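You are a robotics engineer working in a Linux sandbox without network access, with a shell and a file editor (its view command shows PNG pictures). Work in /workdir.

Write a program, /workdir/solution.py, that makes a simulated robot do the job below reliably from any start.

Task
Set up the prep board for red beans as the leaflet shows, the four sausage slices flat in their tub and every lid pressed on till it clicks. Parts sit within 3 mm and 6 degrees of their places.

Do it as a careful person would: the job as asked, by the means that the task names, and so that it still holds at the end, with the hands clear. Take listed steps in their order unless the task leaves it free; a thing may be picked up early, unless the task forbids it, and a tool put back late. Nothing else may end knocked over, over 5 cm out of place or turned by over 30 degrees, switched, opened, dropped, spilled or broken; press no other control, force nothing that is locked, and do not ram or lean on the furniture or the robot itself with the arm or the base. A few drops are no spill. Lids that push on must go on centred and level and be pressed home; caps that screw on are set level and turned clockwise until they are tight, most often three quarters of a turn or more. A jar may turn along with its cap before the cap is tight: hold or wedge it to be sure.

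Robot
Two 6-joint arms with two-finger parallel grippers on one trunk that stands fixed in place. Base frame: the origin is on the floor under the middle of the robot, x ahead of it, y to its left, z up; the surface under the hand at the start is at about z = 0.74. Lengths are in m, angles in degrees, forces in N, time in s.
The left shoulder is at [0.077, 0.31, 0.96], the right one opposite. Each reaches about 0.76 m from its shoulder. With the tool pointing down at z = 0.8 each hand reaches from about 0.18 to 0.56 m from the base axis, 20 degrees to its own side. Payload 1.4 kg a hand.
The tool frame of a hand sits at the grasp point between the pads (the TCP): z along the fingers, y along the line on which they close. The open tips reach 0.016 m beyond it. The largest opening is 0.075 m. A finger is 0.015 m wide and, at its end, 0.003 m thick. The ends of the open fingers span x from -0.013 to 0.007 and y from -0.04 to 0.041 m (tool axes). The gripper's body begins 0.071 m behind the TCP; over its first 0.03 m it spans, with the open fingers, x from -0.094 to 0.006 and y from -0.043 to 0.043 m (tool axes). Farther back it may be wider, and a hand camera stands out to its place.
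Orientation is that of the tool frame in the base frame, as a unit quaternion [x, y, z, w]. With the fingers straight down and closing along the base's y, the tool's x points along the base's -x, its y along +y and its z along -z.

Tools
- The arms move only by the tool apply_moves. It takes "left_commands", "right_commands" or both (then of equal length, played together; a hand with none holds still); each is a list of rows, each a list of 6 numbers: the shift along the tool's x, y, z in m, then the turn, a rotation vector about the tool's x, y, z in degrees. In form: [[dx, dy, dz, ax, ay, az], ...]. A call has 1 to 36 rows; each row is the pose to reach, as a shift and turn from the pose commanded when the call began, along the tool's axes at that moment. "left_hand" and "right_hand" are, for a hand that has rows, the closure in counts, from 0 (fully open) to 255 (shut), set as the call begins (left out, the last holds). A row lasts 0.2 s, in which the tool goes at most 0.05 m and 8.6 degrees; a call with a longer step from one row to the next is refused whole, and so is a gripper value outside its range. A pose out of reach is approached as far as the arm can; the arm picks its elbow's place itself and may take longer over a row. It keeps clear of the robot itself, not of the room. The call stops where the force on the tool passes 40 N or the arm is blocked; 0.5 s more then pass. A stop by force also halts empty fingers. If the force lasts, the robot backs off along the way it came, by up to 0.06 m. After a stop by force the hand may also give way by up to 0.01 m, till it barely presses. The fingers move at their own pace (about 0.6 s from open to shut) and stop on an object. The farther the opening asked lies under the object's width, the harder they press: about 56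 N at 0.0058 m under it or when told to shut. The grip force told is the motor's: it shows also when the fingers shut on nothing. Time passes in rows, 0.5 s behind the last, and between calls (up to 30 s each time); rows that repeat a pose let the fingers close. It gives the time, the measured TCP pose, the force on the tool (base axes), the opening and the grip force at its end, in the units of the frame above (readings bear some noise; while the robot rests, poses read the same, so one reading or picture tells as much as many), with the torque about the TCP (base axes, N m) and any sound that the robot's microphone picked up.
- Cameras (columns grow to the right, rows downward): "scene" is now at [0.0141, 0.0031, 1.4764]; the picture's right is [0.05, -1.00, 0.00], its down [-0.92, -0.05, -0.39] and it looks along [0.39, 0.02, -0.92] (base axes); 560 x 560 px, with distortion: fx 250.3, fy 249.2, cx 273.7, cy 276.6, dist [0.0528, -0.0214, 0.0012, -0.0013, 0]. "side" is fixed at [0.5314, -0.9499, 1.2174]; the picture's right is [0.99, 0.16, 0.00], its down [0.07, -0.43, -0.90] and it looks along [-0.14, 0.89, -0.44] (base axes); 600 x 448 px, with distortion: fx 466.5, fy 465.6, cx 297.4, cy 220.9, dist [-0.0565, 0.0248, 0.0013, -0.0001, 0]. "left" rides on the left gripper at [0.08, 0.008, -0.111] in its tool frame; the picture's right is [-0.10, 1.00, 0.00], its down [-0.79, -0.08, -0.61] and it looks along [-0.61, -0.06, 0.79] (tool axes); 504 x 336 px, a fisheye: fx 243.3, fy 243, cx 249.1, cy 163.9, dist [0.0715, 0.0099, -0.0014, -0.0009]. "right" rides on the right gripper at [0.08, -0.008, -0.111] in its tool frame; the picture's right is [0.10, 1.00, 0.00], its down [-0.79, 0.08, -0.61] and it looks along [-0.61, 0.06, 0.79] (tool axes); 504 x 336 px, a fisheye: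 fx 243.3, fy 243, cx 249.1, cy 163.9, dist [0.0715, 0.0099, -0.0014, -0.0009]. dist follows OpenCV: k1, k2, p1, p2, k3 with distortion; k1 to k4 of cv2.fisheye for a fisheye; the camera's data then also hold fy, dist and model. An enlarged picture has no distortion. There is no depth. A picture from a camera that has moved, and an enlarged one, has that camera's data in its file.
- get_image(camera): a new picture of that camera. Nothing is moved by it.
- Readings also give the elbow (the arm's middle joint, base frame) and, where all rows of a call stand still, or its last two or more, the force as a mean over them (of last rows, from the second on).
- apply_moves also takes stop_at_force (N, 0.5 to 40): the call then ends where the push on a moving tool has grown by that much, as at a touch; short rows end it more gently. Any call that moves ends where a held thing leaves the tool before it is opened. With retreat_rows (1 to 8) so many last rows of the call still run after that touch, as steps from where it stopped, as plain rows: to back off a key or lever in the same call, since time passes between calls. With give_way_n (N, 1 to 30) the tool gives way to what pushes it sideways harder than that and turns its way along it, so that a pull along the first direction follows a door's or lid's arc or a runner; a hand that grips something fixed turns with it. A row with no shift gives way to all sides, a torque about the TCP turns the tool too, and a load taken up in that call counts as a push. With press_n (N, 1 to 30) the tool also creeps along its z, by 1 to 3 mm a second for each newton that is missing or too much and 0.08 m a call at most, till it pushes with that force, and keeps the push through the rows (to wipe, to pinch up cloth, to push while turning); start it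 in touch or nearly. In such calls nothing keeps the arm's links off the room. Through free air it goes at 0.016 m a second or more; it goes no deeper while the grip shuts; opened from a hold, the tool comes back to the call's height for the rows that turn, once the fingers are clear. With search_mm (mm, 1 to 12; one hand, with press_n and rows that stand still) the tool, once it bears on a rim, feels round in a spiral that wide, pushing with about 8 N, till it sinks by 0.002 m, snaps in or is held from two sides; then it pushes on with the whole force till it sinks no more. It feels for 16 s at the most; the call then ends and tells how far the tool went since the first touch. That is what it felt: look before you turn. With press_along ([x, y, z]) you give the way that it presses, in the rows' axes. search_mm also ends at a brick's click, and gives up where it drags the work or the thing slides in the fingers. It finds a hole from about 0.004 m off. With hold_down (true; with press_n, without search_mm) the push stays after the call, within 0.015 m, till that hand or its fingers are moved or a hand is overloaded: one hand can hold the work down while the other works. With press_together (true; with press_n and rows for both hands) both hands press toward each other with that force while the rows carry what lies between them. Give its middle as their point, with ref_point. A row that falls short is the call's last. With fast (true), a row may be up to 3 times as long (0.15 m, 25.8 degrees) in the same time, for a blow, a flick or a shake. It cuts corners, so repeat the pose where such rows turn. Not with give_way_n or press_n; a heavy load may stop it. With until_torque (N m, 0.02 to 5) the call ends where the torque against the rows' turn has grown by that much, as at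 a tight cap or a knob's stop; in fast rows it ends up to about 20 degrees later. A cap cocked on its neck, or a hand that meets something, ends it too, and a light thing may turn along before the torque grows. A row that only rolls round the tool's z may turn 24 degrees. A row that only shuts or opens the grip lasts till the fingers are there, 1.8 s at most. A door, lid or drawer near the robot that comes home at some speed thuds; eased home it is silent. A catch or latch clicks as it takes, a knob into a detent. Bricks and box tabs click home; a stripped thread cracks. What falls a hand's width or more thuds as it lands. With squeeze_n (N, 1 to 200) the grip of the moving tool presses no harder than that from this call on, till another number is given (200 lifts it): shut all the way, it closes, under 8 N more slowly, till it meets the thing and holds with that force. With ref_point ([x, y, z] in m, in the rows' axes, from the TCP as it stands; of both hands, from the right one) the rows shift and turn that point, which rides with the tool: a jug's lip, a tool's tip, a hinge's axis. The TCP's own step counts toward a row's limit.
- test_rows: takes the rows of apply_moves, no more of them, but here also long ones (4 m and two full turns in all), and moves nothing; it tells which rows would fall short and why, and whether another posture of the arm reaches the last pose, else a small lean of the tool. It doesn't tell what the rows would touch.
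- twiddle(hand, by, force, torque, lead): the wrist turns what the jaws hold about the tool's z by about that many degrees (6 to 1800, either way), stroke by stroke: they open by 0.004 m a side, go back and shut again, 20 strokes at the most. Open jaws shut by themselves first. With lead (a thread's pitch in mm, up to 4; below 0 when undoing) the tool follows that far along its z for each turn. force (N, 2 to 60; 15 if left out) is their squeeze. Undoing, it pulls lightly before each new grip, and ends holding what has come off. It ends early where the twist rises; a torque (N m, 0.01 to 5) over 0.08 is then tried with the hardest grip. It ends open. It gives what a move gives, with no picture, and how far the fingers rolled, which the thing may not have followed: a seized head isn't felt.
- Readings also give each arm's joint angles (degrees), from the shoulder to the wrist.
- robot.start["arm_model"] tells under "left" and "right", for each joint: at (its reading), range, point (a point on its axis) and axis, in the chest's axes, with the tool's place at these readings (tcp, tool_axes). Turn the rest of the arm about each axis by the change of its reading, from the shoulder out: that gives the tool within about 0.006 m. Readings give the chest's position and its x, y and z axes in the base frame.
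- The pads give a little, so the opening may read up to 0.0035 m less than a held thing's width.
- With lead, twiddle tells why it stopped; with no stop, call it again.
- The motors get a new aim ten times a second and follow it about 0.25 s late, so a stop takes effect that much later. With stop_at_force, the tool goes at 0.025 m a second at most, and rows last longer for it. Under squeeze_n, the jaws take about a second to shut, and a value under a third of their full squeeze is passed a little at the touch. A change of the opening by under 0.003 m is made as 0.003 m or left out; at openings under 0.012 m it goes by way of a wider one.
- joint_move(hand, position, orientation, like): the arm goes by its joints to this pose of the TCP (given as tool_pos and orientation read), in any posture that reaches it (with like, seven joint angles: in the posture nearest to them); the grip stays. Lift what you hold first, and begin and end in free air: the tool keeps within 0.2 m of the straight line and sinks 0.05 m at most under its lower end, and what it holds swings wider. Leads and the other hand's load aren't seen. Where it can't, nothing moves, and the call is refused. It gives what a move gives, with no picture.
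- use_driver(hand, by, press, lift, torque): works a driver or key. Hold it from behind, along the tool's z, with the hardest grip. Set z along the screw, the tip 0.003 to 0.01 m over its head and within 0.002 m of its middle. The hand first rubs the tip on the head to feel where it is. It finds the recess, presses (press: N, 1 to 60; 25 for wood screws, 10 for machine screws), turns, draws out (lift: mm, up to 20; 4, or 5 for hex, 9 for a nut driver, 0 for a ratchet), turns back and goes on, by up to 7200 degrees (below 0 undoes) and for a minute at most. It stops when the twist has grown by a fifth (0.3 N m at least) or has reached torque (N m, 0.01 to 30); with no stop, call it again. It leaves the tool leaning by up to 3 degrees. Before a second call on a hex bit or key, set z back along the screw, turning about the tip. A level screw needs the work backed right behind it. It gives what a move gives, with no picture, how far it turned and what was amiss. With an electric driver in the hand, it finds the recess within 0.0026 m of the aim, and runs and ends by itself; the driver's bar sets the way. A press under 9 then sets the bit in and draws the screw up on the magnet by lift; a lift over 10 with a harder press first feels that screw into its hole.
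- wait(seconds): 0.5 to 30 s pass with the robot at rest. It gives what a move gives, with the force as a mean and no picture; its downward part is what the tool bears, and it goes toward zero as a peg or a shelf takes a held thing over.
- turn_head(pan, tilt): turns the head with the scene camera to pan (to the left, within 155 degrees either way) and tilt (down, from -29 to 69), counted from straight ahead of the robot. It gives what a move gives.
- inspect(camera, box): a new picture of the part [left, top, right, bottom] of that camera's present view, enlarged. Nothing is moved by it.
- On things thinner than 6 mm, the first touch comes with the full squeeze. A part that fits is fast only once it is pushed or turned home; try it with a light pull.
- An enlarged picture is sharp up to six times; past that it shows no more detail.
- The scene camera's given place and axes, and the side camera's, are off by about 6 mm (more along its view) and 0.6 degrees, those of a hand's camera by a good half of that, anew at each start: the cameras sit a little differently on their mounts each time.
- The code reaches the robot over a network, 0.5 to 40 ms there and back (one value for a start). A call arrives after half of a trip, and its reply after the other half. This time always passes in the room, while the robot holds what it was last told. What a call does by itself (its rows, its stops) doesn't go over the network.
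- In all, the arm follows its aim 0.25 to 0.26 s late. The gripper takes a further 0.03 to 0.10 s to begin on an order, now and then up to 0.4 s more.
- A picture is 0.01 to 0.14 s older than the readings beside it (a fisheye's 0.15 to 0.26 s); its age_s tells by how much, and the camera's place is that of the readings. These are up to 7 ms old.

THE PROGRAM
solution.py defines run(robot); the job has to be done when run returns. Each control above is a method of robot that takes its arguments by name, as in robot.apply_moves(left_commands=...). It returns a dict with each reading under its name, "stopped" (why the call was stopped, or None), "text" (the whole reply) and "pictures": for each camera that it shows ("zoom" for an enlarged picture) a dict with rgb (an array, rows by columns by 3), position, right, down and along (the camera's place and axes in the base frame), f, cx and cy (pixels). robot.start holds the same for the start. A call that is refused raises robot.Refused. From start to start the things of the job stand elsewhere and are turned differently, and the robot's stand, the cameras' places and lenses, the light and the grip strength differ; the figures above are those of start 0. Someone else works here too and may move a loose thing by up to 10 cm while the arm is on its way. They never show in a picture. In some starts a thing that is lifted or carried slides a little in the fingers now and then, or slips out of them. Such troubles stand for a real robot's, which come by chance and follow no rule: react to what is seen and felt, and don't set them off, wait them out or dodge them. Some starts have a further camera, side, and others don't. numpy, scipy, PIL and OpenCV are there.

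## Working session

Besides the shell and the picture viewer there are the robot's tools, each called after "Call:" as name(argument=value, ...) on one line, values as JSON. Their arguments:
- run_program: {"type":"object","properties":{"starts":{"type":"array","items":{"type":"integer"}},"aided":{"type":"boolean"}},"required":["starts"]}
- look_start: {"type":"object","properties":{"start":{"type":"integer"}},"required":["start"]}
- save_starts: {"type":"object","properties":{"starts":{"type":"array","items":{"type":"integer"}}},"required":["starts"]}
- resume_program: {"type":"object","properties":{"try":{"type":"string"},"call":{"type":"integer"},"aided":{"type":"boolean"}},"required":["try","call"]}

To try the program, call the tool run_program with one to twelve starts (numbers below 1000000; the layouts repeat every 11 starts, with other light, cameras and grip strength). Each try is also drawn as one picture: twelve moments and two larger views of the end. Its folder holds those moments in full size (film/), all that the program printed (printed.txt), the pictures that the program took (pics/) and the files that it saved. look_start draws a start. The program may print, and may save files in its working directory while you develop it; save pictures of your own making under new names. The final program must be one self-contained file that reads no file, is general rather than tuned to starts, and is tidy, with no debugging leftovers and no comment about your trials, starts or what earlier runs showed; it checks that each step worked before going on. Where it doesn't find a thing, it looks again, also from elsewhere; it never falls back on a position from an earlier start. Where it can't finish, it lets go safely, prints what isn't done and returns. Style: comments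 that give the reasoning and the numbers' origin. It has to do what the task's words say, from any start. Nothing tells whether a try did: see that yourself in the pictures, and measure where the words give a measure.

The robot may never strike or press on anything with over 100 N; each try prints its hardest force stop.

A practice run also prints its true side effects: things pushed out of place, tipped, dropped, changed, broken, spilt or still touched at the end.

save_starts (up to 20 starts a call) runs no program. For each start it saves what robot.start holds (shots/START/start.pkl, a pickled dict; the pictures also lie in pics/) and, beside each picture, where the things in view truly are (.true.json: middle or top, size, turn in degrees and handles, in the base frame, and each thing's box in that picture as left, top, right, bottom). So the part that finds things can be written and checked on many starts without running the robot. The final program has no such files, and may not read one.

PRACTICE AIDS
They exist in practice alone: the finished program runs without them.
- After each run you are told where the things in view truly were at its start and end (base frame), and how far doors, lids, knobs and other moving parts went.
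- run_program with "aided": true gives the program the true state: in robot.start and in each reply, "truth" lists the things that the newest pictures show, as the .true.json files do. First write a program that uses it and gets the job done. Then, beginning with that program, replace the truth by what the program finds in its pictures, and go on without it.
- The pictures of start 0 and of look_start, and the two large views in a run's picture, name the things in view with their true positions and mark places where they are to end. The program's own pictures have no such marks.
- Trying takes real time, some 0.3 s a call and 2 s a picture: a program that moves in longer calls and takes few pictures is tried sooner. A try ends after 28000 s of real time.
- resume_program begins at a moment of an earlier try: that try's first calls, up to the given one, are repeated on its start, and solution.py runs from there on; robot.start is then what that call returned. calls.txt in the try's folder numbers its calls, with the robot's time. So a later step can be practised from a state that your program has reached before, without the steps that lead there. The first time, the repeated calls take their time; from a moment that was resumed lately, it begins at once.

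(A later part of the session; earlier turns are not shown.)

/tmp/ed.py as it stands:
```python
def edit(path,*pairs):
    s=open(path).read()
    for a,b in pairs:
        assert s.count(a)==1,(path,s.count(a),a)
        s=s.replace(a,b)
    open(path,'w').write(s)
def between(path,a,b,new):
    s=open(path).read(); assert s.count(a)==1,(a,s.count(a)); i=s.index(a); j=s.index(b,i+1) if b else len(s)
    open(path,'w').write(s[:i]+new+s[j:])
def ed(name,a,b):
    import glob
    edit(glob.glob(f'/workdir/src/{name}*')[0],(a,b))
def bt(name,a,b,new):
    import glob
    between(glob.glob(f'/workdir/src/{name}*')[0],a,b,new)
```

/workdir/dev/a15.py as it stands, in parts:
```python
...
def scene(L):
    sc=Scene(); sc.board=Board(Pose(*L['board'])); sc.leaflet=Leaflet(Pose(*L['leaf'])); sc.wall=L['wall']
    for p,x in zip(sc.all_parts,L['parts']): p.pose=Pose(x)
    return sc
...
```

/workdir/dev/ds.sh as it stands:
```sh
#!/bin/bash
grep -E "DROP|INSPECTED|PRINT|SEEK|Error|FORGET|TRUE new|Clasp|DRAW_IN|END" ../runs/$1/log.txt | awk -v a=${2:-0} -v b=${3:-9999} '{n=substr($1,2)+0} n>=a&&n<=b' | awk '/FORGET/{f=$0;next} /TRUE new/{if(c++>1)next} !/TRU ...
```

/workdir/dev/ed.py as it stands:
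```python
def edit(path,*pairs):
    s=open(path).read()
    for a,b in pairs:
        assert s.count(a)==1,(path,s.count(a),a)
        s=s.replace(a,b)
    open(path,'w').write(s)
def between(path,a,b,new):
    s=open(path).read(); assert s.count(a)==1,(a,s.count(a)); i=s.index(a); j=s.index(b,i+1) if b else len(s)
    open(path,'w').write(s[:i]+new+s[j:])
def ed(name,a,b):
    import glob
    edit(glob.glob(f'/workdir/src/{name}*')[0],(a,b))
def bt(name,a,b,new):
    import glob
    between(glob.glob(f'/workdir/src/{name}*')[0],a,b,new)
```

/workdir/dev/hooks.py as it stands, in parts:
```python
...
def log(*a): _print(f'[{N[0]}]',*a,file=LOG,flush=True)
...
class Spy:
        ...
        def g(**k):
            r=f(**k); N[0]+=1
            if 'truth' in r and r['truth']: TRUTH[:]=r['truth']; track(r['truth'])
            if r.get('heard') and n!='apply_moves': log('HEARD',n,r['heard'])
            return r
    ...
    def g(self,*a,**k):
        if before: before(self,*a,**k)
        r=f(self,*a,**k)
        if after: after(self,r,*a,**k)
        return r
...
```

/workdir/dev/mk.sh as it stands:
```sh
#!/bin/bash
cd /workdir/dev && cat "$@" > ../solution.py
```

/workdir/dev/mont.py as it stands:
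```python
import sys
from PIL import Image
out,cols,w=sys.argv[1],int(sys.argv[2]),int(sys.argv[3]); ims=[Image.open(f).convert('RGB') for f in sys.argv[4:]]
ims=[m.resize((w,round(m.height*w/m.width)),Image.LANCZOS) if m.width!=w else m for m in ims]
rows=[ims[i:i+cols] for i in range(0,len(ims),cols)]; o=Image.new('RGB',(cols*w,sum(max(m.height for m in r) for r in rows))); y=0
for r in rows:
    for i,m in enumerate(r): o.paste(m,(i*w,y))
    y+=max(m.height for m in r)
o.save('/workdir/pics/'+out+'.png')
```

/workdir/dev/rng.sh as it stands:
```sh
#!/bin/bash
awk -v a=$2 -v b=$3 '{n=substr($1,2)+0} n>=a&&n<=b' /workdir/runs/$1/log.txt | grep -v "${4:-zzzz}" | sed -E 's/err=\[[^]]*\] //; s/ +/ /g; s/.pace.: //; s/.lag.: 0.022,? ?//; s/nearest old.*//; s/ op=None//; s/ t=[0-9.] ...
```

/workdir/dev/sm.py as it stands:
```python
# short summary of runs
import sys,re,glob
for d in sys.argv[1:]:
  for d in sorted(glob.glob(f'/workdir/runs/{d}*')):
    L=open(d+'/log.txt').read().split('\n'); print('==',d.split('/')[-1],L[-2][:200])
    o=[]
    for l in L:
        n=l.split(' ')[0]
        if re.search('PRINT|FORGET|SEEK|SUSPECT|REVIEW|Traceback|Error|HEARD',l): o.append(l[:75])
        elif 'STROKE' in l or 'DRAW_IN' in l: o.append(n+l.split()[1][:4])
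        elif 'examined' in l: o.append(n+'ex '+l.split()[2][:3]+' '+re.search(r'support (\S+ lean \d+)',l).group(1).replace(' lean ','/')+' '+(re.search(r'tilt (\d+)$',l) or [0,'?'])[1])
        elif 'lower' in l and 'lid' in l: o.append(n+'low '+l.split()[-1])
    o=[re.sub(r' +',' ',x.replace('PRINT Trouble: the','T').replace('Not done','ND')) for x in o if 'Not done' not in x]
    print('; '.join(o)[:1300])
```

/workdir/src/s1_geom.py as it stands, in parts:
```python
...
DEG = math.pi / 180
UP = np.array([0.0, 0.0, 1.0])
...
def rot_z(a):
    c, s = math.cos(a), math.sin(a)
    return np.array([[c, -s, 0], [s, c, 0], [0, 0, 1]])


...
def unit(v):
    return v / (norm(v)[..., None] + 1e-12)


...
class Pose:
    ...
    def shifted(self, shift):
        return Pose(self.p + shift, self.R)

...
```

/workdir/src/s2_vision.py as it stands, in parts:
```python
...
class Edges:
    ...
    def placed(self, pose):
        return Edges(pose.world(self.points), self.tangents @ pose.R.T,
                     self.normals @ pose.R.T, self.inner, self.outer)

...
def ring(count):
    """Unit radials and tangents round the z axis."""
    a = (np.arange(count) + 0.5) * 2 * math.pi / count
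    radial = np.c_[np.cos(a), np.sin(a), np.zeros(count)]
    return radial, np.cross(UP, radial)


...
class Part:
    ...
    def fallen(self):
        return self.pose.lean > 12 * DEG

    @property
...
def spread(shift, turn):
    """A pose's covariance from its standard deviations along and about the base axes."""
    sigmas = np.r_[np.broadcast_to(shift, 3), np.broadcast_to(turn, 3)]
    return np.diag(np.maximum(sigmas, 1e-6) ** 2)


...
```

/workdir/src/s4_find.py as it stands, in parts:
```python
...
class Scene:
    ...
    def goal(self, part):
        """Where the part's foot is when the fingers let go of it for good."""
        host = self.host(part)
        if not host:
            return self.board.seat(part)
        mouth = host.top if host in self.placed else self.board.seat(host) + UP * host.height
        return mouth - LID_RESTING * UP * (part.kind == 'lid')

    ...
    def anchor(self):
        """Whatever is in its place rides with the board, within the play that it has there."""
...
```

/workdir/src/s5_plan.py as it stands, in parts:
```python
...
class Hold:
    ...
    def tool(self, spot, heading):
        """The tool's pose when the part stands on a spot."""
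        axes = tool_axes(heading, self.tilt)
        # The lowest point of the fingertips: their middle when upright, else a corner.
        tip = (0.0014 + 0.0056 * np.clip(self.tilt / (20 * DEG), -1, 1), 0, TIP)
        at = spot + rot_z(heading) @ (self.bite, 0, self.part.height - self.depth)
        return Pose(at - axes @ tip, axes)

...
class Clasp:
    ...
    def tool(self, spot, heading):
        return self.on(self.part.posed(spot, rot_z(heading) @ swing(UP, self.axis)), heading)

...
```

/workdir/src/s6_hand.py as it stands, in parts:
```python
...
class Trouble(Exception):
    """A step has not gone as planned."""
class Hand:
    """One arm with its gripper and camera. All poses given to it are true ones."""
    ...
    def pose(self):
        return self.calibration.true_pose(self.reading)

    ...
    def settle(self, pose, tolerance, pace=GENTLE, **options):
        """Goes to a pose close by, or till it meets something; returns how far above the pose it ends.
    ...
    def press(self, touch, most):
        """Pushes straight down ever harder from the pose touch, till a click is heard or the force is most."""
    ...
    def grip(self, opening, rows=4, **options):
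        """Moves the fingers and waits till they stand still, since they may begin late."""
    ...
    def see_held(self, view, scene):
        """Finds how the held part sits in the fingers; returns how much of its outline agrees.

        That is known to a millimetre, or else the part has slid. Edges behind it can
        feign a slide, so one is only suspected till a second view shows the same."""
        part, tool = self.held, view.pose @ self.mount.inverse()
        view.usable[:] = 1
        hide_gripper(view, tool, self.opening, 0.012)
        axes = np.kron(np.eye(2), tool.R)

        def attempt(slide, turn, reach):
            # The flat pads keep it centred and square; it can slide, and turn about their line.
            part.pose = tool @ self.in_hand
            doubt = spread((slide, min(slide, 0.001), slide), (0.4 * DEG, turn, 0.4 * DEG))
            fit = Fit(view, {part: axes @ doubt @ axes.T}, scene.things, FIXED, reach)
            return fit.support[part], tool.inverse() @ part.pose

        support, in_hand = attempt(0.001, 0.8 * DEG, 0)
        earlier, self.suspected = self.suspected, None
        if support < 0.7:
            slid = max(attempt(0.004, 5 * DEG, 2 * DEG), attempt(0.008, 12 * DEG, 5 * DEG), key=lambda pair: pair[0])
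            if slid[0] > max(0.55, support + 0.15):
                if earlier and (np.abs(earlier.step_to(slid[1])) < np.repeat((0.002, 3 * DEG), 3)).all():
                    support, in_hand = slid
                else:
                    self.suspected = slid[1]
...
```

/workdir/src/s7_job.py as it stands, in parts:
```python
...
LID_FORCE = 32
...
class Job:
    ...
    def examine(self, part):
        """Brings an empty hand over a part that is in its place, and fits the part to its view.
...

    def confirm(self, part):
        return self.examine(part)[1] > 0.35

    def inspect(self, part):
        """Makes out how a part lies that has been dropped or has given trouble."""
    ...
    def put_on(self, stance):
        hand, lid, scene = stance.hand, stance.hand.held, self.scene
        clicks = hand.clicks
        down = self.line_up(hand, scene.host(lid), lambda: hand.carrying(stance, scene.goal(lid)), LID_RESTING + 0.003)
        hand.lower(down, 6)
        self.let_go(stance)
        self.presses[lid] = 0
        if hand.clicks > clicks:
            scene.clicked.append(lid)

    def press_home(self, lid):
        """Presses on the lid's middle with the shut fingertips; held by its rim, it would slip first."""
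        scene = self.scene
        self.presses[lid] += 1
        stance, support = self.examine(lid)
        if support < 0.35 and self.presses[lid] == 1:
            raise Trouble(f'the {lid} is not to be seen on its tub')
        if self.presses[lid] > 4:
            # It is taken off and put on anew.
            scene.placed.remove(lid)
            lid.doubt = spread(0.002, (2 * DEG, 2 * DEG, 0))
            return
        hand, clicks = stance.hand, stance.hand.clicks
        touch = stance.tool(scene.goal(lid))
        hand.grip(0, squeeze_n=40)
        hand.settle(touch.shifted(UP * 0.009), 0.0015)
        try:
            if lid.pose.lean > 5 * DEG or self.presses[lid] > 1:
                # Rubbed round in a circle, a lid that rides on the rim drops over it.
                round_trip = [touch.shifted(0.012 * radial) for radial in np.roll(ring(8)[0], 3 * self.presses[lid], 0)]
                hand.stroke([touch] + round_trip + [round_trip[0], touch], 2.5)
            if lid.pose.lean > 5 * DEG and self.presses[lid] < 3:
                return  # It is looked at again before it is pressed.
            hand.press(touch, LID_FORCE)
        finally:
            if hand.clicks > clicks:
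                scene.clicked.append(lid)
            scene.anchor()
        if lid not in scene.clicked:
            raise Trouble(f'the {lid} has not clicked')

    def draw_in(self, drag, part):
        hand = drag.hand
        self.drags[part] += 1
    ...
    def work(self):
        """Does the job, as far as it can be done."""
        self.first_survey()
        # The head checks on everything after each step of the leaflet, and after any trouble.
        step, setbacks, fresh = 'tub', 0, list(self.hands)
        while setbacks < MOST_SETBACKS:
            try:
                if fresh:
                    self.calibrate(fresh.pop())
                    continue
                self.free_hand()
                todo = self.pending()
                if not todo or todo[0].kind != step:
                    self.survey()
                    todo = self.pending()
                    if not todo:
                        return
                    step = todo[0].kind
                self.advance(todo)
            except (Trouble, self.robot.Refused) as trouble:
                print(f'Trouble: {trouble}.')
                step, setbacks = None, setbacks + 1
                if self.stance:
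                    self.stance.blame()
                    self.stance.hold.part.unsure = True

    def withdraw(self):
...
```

```bash
cd /workdir/dev; cat > /tmp/e.py <<'E'
from ed import *
ed('s6','''That is known to a millimetre, or else''','''That is known to 2 mm, or else''')
ed('s6','attempt(0.001, 0.8 * DEG, 0)','attempt(0.0018, 0.8 * DEG, 0)')
ed('s2','''        return self.pose.lean > 12 * DEG
''','''        return self.pose.lean > 16 * DEG
''')
bt('s7','''        self.presses[lid] += 1
''','''        if lid not in scene.clicked:
            raise''','''        self.presses[lid] += 1
        tries = self.presses[lid]
        stance, support = self.examine(lid)
        if support < 0.35 and tries == 1:
            raise Trouble(f'the {lid} is not to be seen on its tub')
        askew = lid.pose.lean > 5 * DEG
        if tries > (2 if askew else 3):
            # It is taken off and put on anew.
            scene.placed.remove(lid)
            lid.doubt = spread(0.002, (2 * DEG, 2 * DEG, 0))
            return
        hand, clicks = stance.hand, stance.hand.clicks
        touch, top = stance.tool(scene.goal(lid)), stance.tool(lid.pose.p)
        hand.grip(0, squeeze_n=40)
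        hand.settle(touch.shifted(UP * 0.01), 0.0015)
        try:
            if askew:
                # Drawn toward its high side, it drops over the rim.
                high = -unit(lid.pose.R[:, 2] * (1, 1, 0))
                hand.stroke([top] + [top.shifted(0.012 * rot_z(veer * DEG) @ high) for veer in (0, 50, -50)], 4)
                if tries == 1:
                    return  # It is looked at again before it is pressed.
            elif tries > 1:
                hand.stroke([touch] + [touch.shifted(0.012 * radial) for radial in ring(8)[0]] + [touch], 2.5)
            hand.press(touch, LID_FORCE)
        finally:
            if hand.clicks > clicks:
                scene.clicked.append(lid)
            scene.anchor()
''')
ed('s7','''                    self.stance.hold.part.unsure = True
''','''                    part = self.stance.hold.part
                    part.unsure = part not in self.scene.placed
''')
ed('s7','''        self.presses[lid] = 0
''','''        self.presses[lid] = 0
''')
ed('s7','''    def confirm(self, part):
        return self.examine(part)[1] > 0.35
''','''    def confirm(self, part):
        """Whether a part is in its place. Shadows and its neighbours may spoil much of its outline."""
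        return self.examine(part)[1] > (0.35 if part.kind == 'slice' else 0.25)
''')
E
python3 /tmp/e.py; cat > x12.py <<'E'
# stress: every lid is first put on off centre; on every other one the rubbing does nothing
_po=Job.put_on; TRIED=[]; RNG=np.random.default_rng(1)
def put_on(j,st):
    lid=st.hand.held; g=j.scene.goal
    if lid not in TRIED:
        TRIED.append(lid); off=rot_z(RNG.uniform(0,7))[:,0]*RNG.uniform(.004,.0065); log('DROP off centre',off)
        j.scene.goal=lambda p:g(p)+off
    try: return _po(j,st)
    finally: j.scene.goal=g
Job.put_on=put_on
_st=Hand.stroke
def stroke(h,poses,f):
    if len(TRIED)==2: return log('DROP no stroke')
    return _st(h,poses,f)
Hand.stroke=stroke
E
./mk.sh ../src/s*.py hooks.py x12.py; grep -n "def stroke" -A5 ../src/s6_hand.py
```

```text
163:    def stroke(self, poses, force):
164-        """Rests the fingertips on something with this force and draws it along through the poses."""
165-        self.send([self.command_for(poses[0], -force * UP)], pace=CREEP)
166-        self.send([self.command_for(pose, -force * UP) for pose in poses[1:]], pace=0.004)
167-        self.send([self.command_for(poses[-1].shifted(UP * 0.005))], pace=0.005)
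168-
```

Call:
run_program(starts=[63,66,67], aided=true)

```text
start 63: the program ran to its end; ended at 1736 s after 859 calls; force stops 0; side effects: none; picture: runs/039_start63/film.png
truly, at the start (base frame, m): prep board middle [0.448, 0.091, 0.751], turned 175.0 degrees; celery tub middle [0.784, 0.445, 0.77], turned -166.0 degrees; pepper tub middle [0.677, 0.241, 0.77], turned 61.0 degrees; onion tub middle [0.392, 0.373, 0.77], turned 46.0 degrees; sausage tub middle [0.458, 0.511, 0.77], turned -140.0 degrees; cajun seasoning jar middle [0.642, 0.602, 0.768], turned 180.0 degrees; black pepper jar middle [0.468, 0.242, 0.768], turned 80.0 degrees; bouillon jar middle [0.396, 0.593, 0.768], turned -67.0 degrees; thyme jar middle [0.667, 0.096, 0.768], turned -63.0 degrees; thick sausage slice middle [0.562, -0.411, 0.746], turned 173.0 degrees; thick sausage slice middle [0.536, -0.166, 0.75], turned 131.0 degrees; thick sausage slice middle [0.667, 0.026, 0.746], turned 44.0 degrees; thick sausage slice middle [0.417, -0.253, 0.746], turned 114.0 degrees; tub lid middle [0.707, -0.073, 0.747], turned 36.0 degrees; tub lid middle [0.687, -0.379, 0.747], turned -133.0 degrees; tub lid middle [0.531, -0.307, 0.747], turned 60.0 degrees
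truly, at the end (base frame, m): prep board middle [0.448, 0.091, 0.751], turned 175.0 degrees; celery tub middle [0.565, 0.039, 0.778], turned -146.0 degrees; pepper tub middle [0.486, 0.046, 0.778], turned 42.0 degrees; onion tub middle [0.405, 0.052, 0.778], turned 38.0 degrees; sausage tub middle [0.325, 0.061, 0.778], turned -163.0 degrees; cajun seasoning jar middle [0.572, 0.116, 0.776], turned 174.0 degrees; black pepper jar middle [0.491, 0.122, 0.776], turned 174.0 degrees; bouillon jar middle [0.411, 0.13, 0.776], turned 174.0 degrees; thyme jar middle [0.333, 0.138, 0.776], turned 175.0 degrees; thick sausage slice middle [0.325, 0.06, 0.758], turned -140.0 degrees; thick sausage slice middle [0.324, 0.062, 0.796], turned 159.0 degrees; thick sausage slice middle [0.324, 0.061, 0.783], turned 12.0 degrees; thick sausage slice middle [0.325, 0.059, 0.771], turned 101.0 degrees; tub lid middle [0.565, 0.039, 0.807], turned 41.0 degrees; tub lid middle [0.448, 0.325, 0.77], turned -180.0 degrees; tub lid middle [0.405, 0.052, 0.807], turned 93.0 degrees

start 66: the program ran to its end; ended at 1249 s after 608 calls; force stops 0; side effects: none; picture: runs/039_start66/film.png
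truly, at the start (base frame, m): prep board middle [0.515, 0.129, 0.751], turned -91.0 degrees; celery tub middle [0.547, 0.467, 0.77], turned -88.0 degrees; pepper tub middle [0.704, 0.358, 0.77], turned -99.0 degrees; onion tub middle [0.661, 0.087, 0.77], turned 171.0 degrees; sausage tub middle [0.665, 0.484, 0.77], turned 124.0 degrees; cajun seasoning jar middle [0.539, 0.341, 0.768], turned 148.0 degrees; black pepper jar middle [0.362, 0.289, 0.768], turned -154.0 degrees; bouillon jar middle [0.407, 0.439, 0.768], turned 152.0 degrees; thyme jar middle [0.666, 0.206, 0.768], turned 4.0 degrees; thick sausage slice middle [0.356, -0.288, 0.746], turned 159.0 degrees; thick sausage slice middle [0.357, 0.043, 0.746], turned 145.0 degrees; thick sausage slice middle [0.657, -0.032, 0.746], turned -80.0 degrees; thick sausage slice middle [0.357, -0.212, 0.746], turned -132.0 degrees; tub lid middle [0.604, -0.127, 0.747], turned -92.0 degrees; tub lid middle [0.632, -0.434, 0.747], turned 105.0 degrees; tub lid middle [0.452, -0.359, 0.747], turned -108.0 degrees
truly, at the end (base frame, m): prep board middle [0.515, 0.129, 0.751], turned -91.0 degrees; celery tub middle [0.56, 0.247, 0.778], turned -71.0 degrees; pepper tub middle [0.558, 0.168, 0.778], turned -141.0 degrees; onion tub middle [0.557, 0.088, 0.778], turned 142.0 degrees; sausage tub middle [0.553, 0.009, 0.778], turned 66.0 degrees; cajun seasoning jar middle [0.481, 0.249, 0.776], turned -91.0 degrees; black pepper jar middle [0.479, 0.169, 0.776], turned -91.0 degrees; bouillon jar middle [0.478, 0.091, 0.776], turned -91.0 degrees; thyme jar middle [0.476, 0.01, 0.776], turned -90.0 degrees; thick sausage slice middle [0.553, 0.009, 0.796], turned -110.0 degrees; thick sausage slice middle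 [0.553, 0.009, 0.758], turned 137.0 degrees; thick sausage slice middle [0.555, 0.009, 0.783], turned -55.0 degrees; thick sausage slice middle [0.553, 0.007, 0.771], turned -111.0 degrees; tub lid middle [0.56, 0.247, 0.807], turned 56.0 degrees; tub lid middle [0.558, 0.168, 0.807], turned 176.0 degrees; tub lid middle [0.557, 0.088, 0.807], turned -162.0 degrees

start 67: the program ran to its end; ended at 1278 s after 593 calls; force stops 0; side effects: none; picture: runs/039_start67/film.png
truly, at the start (base frame, m): prep board middle [0.567, 0.129, 0.751], turned -90.0 degrees; celery tub middle [0.423, 0.383, 0.77], turned 139.0 degrees; pepper tub middle [0.387, 0.503, 0.77], turned 14.0 degrees; onion tub middle [0.686, 0.367, 0.77], turned -16.0 degrees; sausage tub middle [0.373, 0.243, 0.77], turned 48.0 degrees; cajun seasoning jar middle [0.47, 0.537, 0.768], turned 66.0 degrees; black pepper jar middle [0.503, 0.392, 0.768], turned 152.0 degrees; bouillon jar middle [0.5, 0.46, 0.768], turned -15.0 degrees; thyme jar middle [0.688, 0.041, 0.768], turned -123.0 degrees; thick sausage slice middle [0.337, 0.139, 0.746], turned 9.0 degrees; thick sausage slice middle [0.694, 0.161, 0.746], turned 26.0 degrees; thick sausage slice middle [0.356, -0.111, 0.746], turned 60.0 degrees; thick sausage slice middle [0.429, -0.405, 0.746], turned 142.0 degrees; tub lid middle [0.675, -0.1, 0.747], turned 106.0 degrees; tub lid middle [0.685, -0.248, 0.747], turned -145.0 degrees; tub lid middle [0.791, -0.362, 0.747], turned 68.0 degrees
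truly, at the end (base frame, m): prep board middle [0.567, 0.129, 0.751], turned -90.0 degrees; celery tub middle [0.609, 0.25, 0.778], turned 124.0 degrees; pepper tub middle [0.609, 0.17, 0.778], turned -51.0 degrees; onion tub middle [0.61, 0.089, 0.778], turned -85.0 degrees; sausage tub middle [0.61, 0.01, 0.778], turned 58.0 degrees; cajun seasoning jar middle [0.531, 0.25, 0.776], turned -90.0 degrees; black pepper jar middle [0.53, 0.169, 0.776], turned -88.0 degrees; bouillon jar middle [0.53, 0.09, 0.776], turned -93.0 degrees; thyme jar middle [0.53, 0.009, 0.776], turned -90.0 degrees; thick sausage slice middle [0.61, 0.01, 0.758], turned 48.0 degrees; thick sausage slice middle [0.61, 0.009, 0.783], turned -6.0 degrees; thick sausage slice middle [0.611, 0.011, 0.796], turned 79.0 degrees; thick sausage slice middle [0.609, 0.011, 0.771], turned -159.0 degrees; tub lid middle [0.609, 0.25, 0.807], turned 177.0 degrees; tub lid middle [0.609, 0.17, 0.807], turned -75.0 degrees; tub lid middle [0.61, 0.089, 0.807], turned 122.0 degrees
```

```bash
cd /workdir/dev; python3 sm.py 039 | cut -c1-900; ./ds.sh 039_start63 280 700 | head -70
```

```text
== 039_start63 [859] END ['green lid']
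[27]DRAW; [32]STRO; [41]DRAW; [45]STRO; [249]ex sau 0.89/0 0; [277]low 1.8; [281]ex yel 0.69/12 9; [283]STRO; [289]ex yel 0.89/0 0; [291]STRO; [321]low 3.9; [325]ex gre 0.44/9 18; [334]ex gre 0.44/10 18; [346] T green lid has not clicked.; [353] REVIEW doubts ['green lid']; [355]ex gre 0.17/11 18; [355] FORGET green lid [0.4893 0.0399 0.8052] True; [357] T right hand falls short.; [364] FORGET green lid [0.5186 0.0553 0.7921] False; [387]low 6.1; [391]ex whi 0.83/11 13; [394]STRO; [400]ex whi 0.81/12 13; [402]STRO; [414] T white lid has not clicked.; [423]ex whi 1.0/12 13; [424] FORGET green lid [0.5209 0.0585 0.7921] False; [442]low 4.1; [461]low -1.6; [465]ex whi 0.78/1 0; [495]low 4.7; [499]ex red 0.72/11 0; [502]STRO; [508]ex red 0.72/12 0; [510]STRO; [523] T red lid has not clicked.; [530] REVIEW doubts ['red lid']; [532]ex red 0.56/11 0; [534]ex red 0.54/11 0; [549]low 1.6; [571]lo
== 039_start66 [608] END []
[202]ex sau 0.65/0 0; [227]low 1.7; [231]ex red 0.85/13 0; [233]STRO; [239]ex red 0.69/11 0; [241]STRO; [265]low -0.9; [284]low 6.4; [288]ex whi 0.67/12 14; [293]ex whi 0.67/12 14; [305] T white lid has not clicked.; [311] REVIEW doubts ['white lid']; [313]ex whi 0.65/12 14; [315]ex whi 0.67/12 14; [330]low 3.1; [348]low 1.0; [352]ex whi 0.78/1 0; [378]low 0.2; [399]low 1.5; [403]ex gre 0.65/12 12; [405]STRO; [411]ex gre 0.56/0 0; [414]STRO; [438]low 0.3; [457]low 5.2; [461]ex yel 0.89/11 12; [463]STRO; [469]ex yel 0.57/1 0; [471]STRO
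== 039_start67 [593] END []
[27]DRAW; [33]STRO; [73] held white tub 0.41 SUSPECT [-3.3, -0.1, -3.1, -0.0, -0.1, 0.0] chan; [232]ex sau 0.78/0 0; [272]low 2.7; [276]ex red 0.61/10 0; [279]STRO; [285]ex red 0.72/1 0; [287]STRO; [305] T right hand stopped in row 9 (right hand): the held; [313] FORGET white lid [ 0.7167 -0.3514 0.74 ] False; [331]low -1.3; [337]ex whi 0.8/0 0; [361]low -2.1; [386]low 2.1; [390]ex gre 0.67/12 12; [392]STRO; [398]ex gre 0.5/1 0; [400]STRO; [426]low -2.2; [447]low 1.8; [451]ex yel 0.91/10 12; [453]STRO; [459]ex yel 0.7/1 0; [462]STRO
[284] TRUE tub lid [0.565, 0.039, 0.808] tilt 0 
[285] TRUE celery tub [0.567, 0.038, 0.78] tilt 6 
[311] DROP off centre [0.0034 0.0054 0. ]
[312] TRUE tub lid [0.688, -0.378, 0.836] tilt 0 
[313] TRUE tub lid [0.485, 0.052, 0.834] tilt 1 
[331] DROP no stroke
[337] DROP no stroke
[346] T green lid has not clicked.
[357] T right hand falls short.
[366] INSPECTED green lid none
[375] TRUE tub lid [0.531, -0.31, 0.747] tilt 0 
[376] DROP off centre [-0.0029 0.0041 0. ]
[377] TRUE tub lid [0.527, -0.31, 0.834] tilt 1 
[378] TRUE tub lid [0.398, 0.056, 0.838] tilt 1 
[414] T white lid has not clicked.
[426] INSPECTED green lid none
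[437] TRUE tub lid [0.505, 0.421, 0.837] tilt 6 
[439] TRUE tub lid [0.504, 0.422, 0.755] tilt 6 
[485] DROP off centre [ 0.0044 -0.0024 0. ]
[497] TRUE slice [0.324, 0.061, 0.783] tilt 0 
[523] T red lid has not clicked.
[583] SEEK green lid
[592] INSPECTED green lid [0.5509 0.1039 0.7702] lean 178 dir 179 | est-true [-1.8, 1.8, 1.2] tilt 180
[592] TAKE green lid Clasp left tilt -40 rel 112 r=0.529 cost 2.0
[604] TRUE tub lid [0.56, 0.107, 0.769] tilt 180 
[605] SET_DOWN green lid Clasp left tilt 48 rel -49 r=0.326 cost 0.9
[606] TRUE tub lid [0.56, 0.108, 0.846] tilt 179 
[607] TRUE tub lid [0.382, 0.22, 0.852] tilt 138 
[617] INSPECTED green lid [0.392 0.2044 0.747 ] lean 180 dir -97 | est-true [-1.1, -0.4, -0.0] tilt 180
[617] TAKE green lid Clasp left tilt 50 rel -64 r=0.345 cost 1.3
[626] SET_DOWN green lid Clasp left tilt -39 rel 87 r=0.381 cost 0.7
[627] TRUE tub lid [0.394, 0.208, 0.836] tilt 179 
[628] TRUE tub lid [0.428, 0.285, 0.86] tilt 120 
[638] INSPECTED green lid [0.4477 0.284 0.747 ] lean 180 dir 63 | est-true [-0.0, 0.3, -0.0] tilt 180
[638] TAKE green lid Clasp left tilt 50 rel -38 r=0.388 cost 1.0
[650] SET_DOWN green lid Clasp left tilt -39 rel 87 r=0.381 cost 0.7
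[651] TRUE tub lid [0.45, 0.289, 0.835] tilt 179 
[658] TRUE tub lid [0.448, 0.325, 0.77] tilt 90 
[662] INSPECTED green lid none
[662] SEEK green lid
[670] INSPECTED green lid none
[670] SEEK green lid
[678] INSPECTED green lid none
[678] SEEK green lid
[687] INSPECTED green lid [0.4639 0.3472 0.762 ] lean 60 dir -104 | est-true [16.7, 25.4, -8.0] tilt 90
[687] TAKE green lid Clasp left tilt 25 rel 69 r=0.407 cost 0.4
[696] T green lid is not where it was.
```

```bash
cd /workdir/dev; ./rng.sh 039_start63 281 292 "target" 150;  ./rng.sh 039_start63 334 368 "target" 150; ./rng.sh 039_start63 419 442 "target\|send" 150; cd ../runs/039_start63; ls m0*; python3 ../../dev/mont.py c1 4 420 v0325.jpg v0355.jpg v0366.jpg v0426.jpg v0662.jpg v0670.jpg m0687.jpg v0499.jpg
```

```text
[281] view (0.73, 190) corr [1.1, 0.1, -0.4, -0.1, 0.0, 0.1] {'yellow lid': 0.33}
[281] examined yellow lid yellow lid Hold right tilt 34 bite 0 rel -4 at [0.5643 0.0344 0.8025] r=0.605 cost 1.0 support 0.69 lean 12 | est-true [0.2,
[282] r send n=0 {r4, 'squeeze_n': 40} op=0 z=0.8644 F=[0.5, 0.4, -0.1] w=0.0 g=25.1 
[283] r send n=1 {0.01, } z=0.8421 F=[1.7, 1.1, 0.1] w=0.0 g=25.7 
[283] STROKE 4
[284] TRUE new place tub lid [0.565, 0.039, 0.808] tilt 0 
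[284] r send n=1 {0.003} z=0.8325 F=[1.0, 0.3, 5.9] w=0.0 g=24.9 
[285] TRUE new place celery tub [0.567, 0.038, 0.78] tilt 6 
[285] TRUE new place tub lid [0.57, 0.039, 0.81] tilt 6 
[285] r send n=3 {0.004} z=0.8341 F=[-2.0, 0.6, 7.5] w=0.0 g=25.1 
[286] TRUE new place celery tub [0.564, 0.038, 0.778] tilt 0 
[286] r send n=1 {0.005} z=0.8400 F=[-2.3, -1.4, -0.2] w=0.0 g=25.2 
[286] PRESS_HOME yellow lid
[287] r send n=5 {0.035, r0} z=0.8516 F=[-2.5, -1.7, -0.3] w=0.0 g=26.2 
[288] r send n=1 {0.035, r5} op=0.075 z=0.8653 F=[2.6, 1.3, -0.2] w=0.0751 g=0.0 
[289] view (0.76, 206) corr [0.7, -1.6, 0.6, -0.4, 0.1, -0.0] {'yellow lid': 0.74}
[289] examined yellow lid yellow lid Hold right tilt 34 bite 0 rel -4 at [0.5644 0.0343 0.8025] r=0.605 cost 1.0 support 0.89 lean 0 | est-true [0.3, 
[290] r send n=0 {r4, 'squeeze_n': 40} op=0 z=0.8696 F=[-0.2, -0.2, -0.4] w=0.0 g=9.7 
[291] r send n=1 {0.01, } z=0.8440 F=[0.8, 0.2, 0.5] w=0.0 g=10.0 
[291] STROKE 2.5
[292] r send n=1 {0.003} z=0.8331 F=[1.0, 0.0, 3.6] w=0.0 g=9.6 

[334] view (0.77, 357) corr [0.6, -1.6, 0.3, -0.0, 0.2, -0.2] {'green lid': 0.11}
[334] examined green lid green lid Hold right tilt 24 bite 0 rel 1 at [0.4844 0.0414 0.8025] r=0.545 cost 0.6 support 0.44 lean 10 | est-true [-7.1, -
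[335] r send n=0 {r4, 'squeeze_n': 40} op=0 z=0.8709 F=[-0.4, -0.3, -0.1] w=0.0 g=6.9 
[336] r send n=1 {0.01, } z=0.8454 F=[0.3, 0.5, 0.4] w=0.0 g=7.2 
[337] r send n=1 {0.01, } z=0.8442 F=[0.6, 0.5, 0.1] w=0.0 g=6.6 
[337] DROP no stroke
[338] r send n=1 {0.005, r3} z=0.8378 F=[-2.2, -1.5, 11.4] w=0.0 g=6.8 
[339] r send n=1 {0.005, r3} z=0.8367 F=[-2.4, -1.7, 15.7] w=0.0 g=6.3 
[340] r send n=1 {0.005, r3} z=0.8356 F=[-1.0, 0.0, 20.3] w=0.0 g=6.3 
[341] r send n=1 {0.005, r3} z=0.8321 F=[-1.7, -1.3, 23.6] w=0.0 g=6.6 
[342] r send n=1 {0.005, r3} z=0.8289 F=[-0.6, 0.0, 25.8] w=0.0 g=6.2 
[343] r send n=1 {0.005, r3} z=0.8261 F=[0.4, 0.6, 26.0] w=0.0 g=6.8 
[344] r send n=1 {0.005, r3} z=0.8248 F=[-0.8, -0.4, 30.4] w=0.0 g=6.2 
[345] r send n=1 {0.005, r3} z=0.8240 F=[0.8, 1.0, 34.4] w=0.0 g=6.4 
[346] r send n=9 z=0.8389 F=[-0.2, 0.4, 6.3] w=0.0 g=6.3 
[346] PRINT Trouble: the green lid has not clicked.
[347] r send n=5 {0.035, r0} z=0.8468 F=[0.4, -0.0, -0.7] w=0.0 g=7.3 
[348] r send n=18 {0.035, r5} z=1.3046 F=[0.3, 0.4, 0.5] w=0.0 g=7.1 
[349] r send n=1 {0.035, r5} z=1.3114 F=[-0.4, -0.1, -1.4] w=0.0 g=6.5 
[353] REVIEW doubts ['green lid']
[354] l send n=16 {0.035, r5} op=0.075 z=0.8690 F=[-2.0, 1.8, -0.3] w=0.0749 g=0.1 
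[355] view (0.68, 278) corr [1.0, -1.5, 1.0, 0.0, 0.4, -0.1] {'yellow lid': 0.49, 'green lid': 0.04}
[355] examined green lid green lid Hold left tilt 10 bite 0 rel -19 at [0.4839 0.0411 0.8025] r=0.497 cost 0.3 support 0.17 lean 11 | est-true [-6.2, 
[355] FORGET green lid [0.4893 0.0399 0.8052] True
[355] SURVEY 17 missing []
[355] INSPECT green lid [0.5119 0.0534 0.7921] 90
[356] l send n=16 {0.035, r5} z=1.3095 F=[0.3, -0.0, 0.9] w=0.0749 g=0.0 
[357] PRINT Trouble: the right hand falls short.
[358] r send n=18 {0.035, r5} z=1.3076 F=[-0.2, -0.3, -1.1] w=0.0751 g=0.1 
[359] r send n=1 {0.035, r5} z=1.3103 F=[0.1, 0.2, -0.6] w=0.0751 g=0.0 
[363] SURVEY 17 missing []
[363] INSPECT green lid [0.5119 0.0534 0.7921] 90
[364] l send n=16 {0.035, r5} op=0.075 z=0.8501 F=[-1.6, 1.7, 0.1] w=0.0749 g=0.0 
[364] FORGET green lid [0.5186 0.0553 0.7921] False
[365] view (0.8, 585) corr [-1.1, -0.2, 0.2, -0.0, -0.1, -0.0] {'green tub': 0.38}
[366] view (0.7, 339) corr [-0.4, 0.2, -0.1, -0.1, 0.1, -0.2] {'green tub': 0.34}
[366] made out False None
[366] INSPECTED green lid none
[366] TAKE white lid Hold right tilt 10 bite 1 rel 1 at [ 0.5312 -0.311 0.74 ] r=0.471 cost 0.1
[367] l send n=16 {0.035, r5} z=1.3076 F=[-0.2, -0.0, -0.1] w=0.0749 g=0.0 
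[368] r send n=14 {0.035, r5} op=0.075 z=0.8519 F=[-2.8, 0.3, -0.2] w=0.0751 g=0.1 

[421] SURVEY 17 missing []
[421] PRESS_HOME white lid
[423] view (0.66, 339) corr [1.0, -1.8, 0.7, 0.2, 0.2, -0.3] {'green lid': 0.21, 'white lid': 0.59}
[423] examined white lid white lid Hold left tilt 10 bite 0 rel -14 at [0.4041 0.0478 0.8025] r=0.427 cost 0.2 support 1.0 lean 12 | est-true [-0.1, 0
[423] INSPECT green lid [0.5143 0.0562 0.7921] 90
[424] FORGET green lid [0.5209 0.0585 0.7921] False
[425] view (0.78, 455) corr [-1.7, -2.8, -0.0, -0.0, 0.0, -0.3] {'green tub': 0.39}
[426] view (0.69, 287) corr [-0.8, -0.2, 0.1, -0.1, 0.1, -0.2] {'green tub': 0.41}
[426] made out False None
[426] INSPECTED green lid none
[426] TAKE white lid Hold left tilt 0 bite 0 rel 6 at [0.4009 0.0491 0.8039] r=0.423 cost 0.4
[428] view (0.8, 419) corr [1.4, -0.3, -0.1, 0.3, 0.1, 0.0] {'white lid': 0.87}
[430] view (0.72, 326) corr [-0.5, 0.3, -0.5, -0.1, -0.0, -0.0] {'white lid': 0.89, 'sausage slice': 0.41}
[435] SET_DOWN white lid Hold left tilt 0 bite 0 rel -55 at [0.5 0.42 0.74] r=0.456 cost 0.1
[437] TRUE new place tub lid [0.505, 0.421, 0.837] tilt 6 
[438] view (0.73, 453) corr [-0.2, -3.7, 2.1, -0.0, -0.2, -0.1] {'green tub': 0.42, 'white tub': 0.48}
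[438] held white lid 0.78 change [0.1, -0.1, 1.2, 0.0, -0.0, 0.0] lean 0.9 foot [0.5039 0.4163 0.8321] | est-true [-3.3, 2.6, 2.1] tilt 6
[439] TRUE new place tub lid [0.504, 0.422, 0.755] tilt 6 
[442] lower white lid left 4.1

m0592.jpg
m0617.jpg
m0638.jpg
m0687.jpg
```

View /workdir/pics/c1.png

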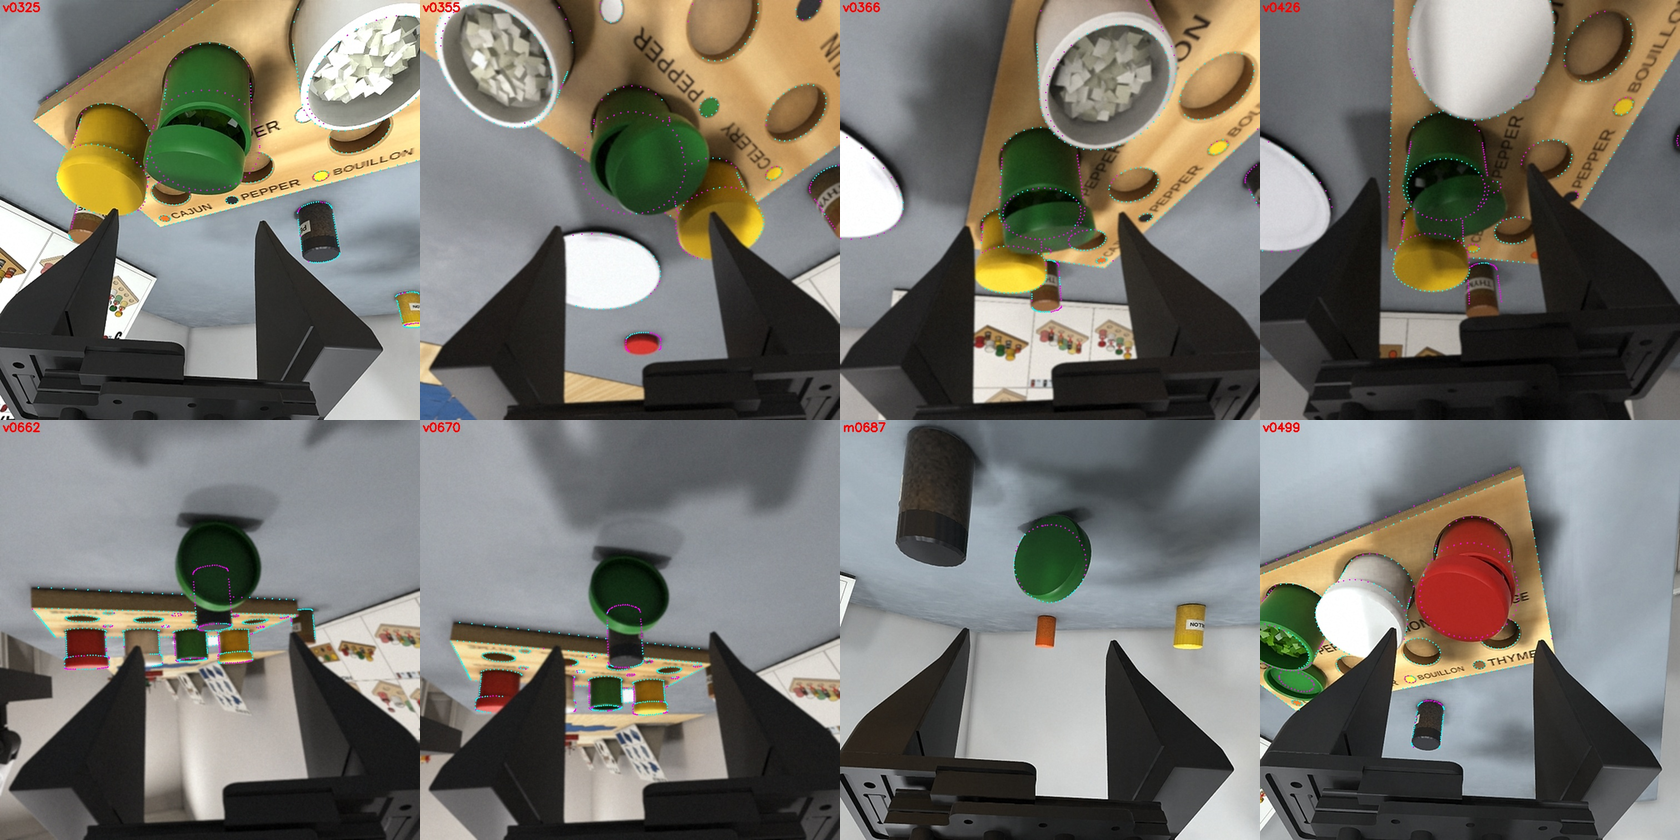

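```bash
cd /workdir; ls; wc -l src/*.py
```

```text
dev
k0.py
pics
runs
shots
solution.py
src
src_bak1
src_bak2
src_bak3
src_bak4
src_bak5
start0
   105 src/s1_geom.py
   549 src/s2_vision.py
   203 src/s3_arm.py
   446 src/s4_find.py
   553 src/s5_plan.py
   288 src/s6_hand.py
   501 src/s7_job.py
  2645 total
```

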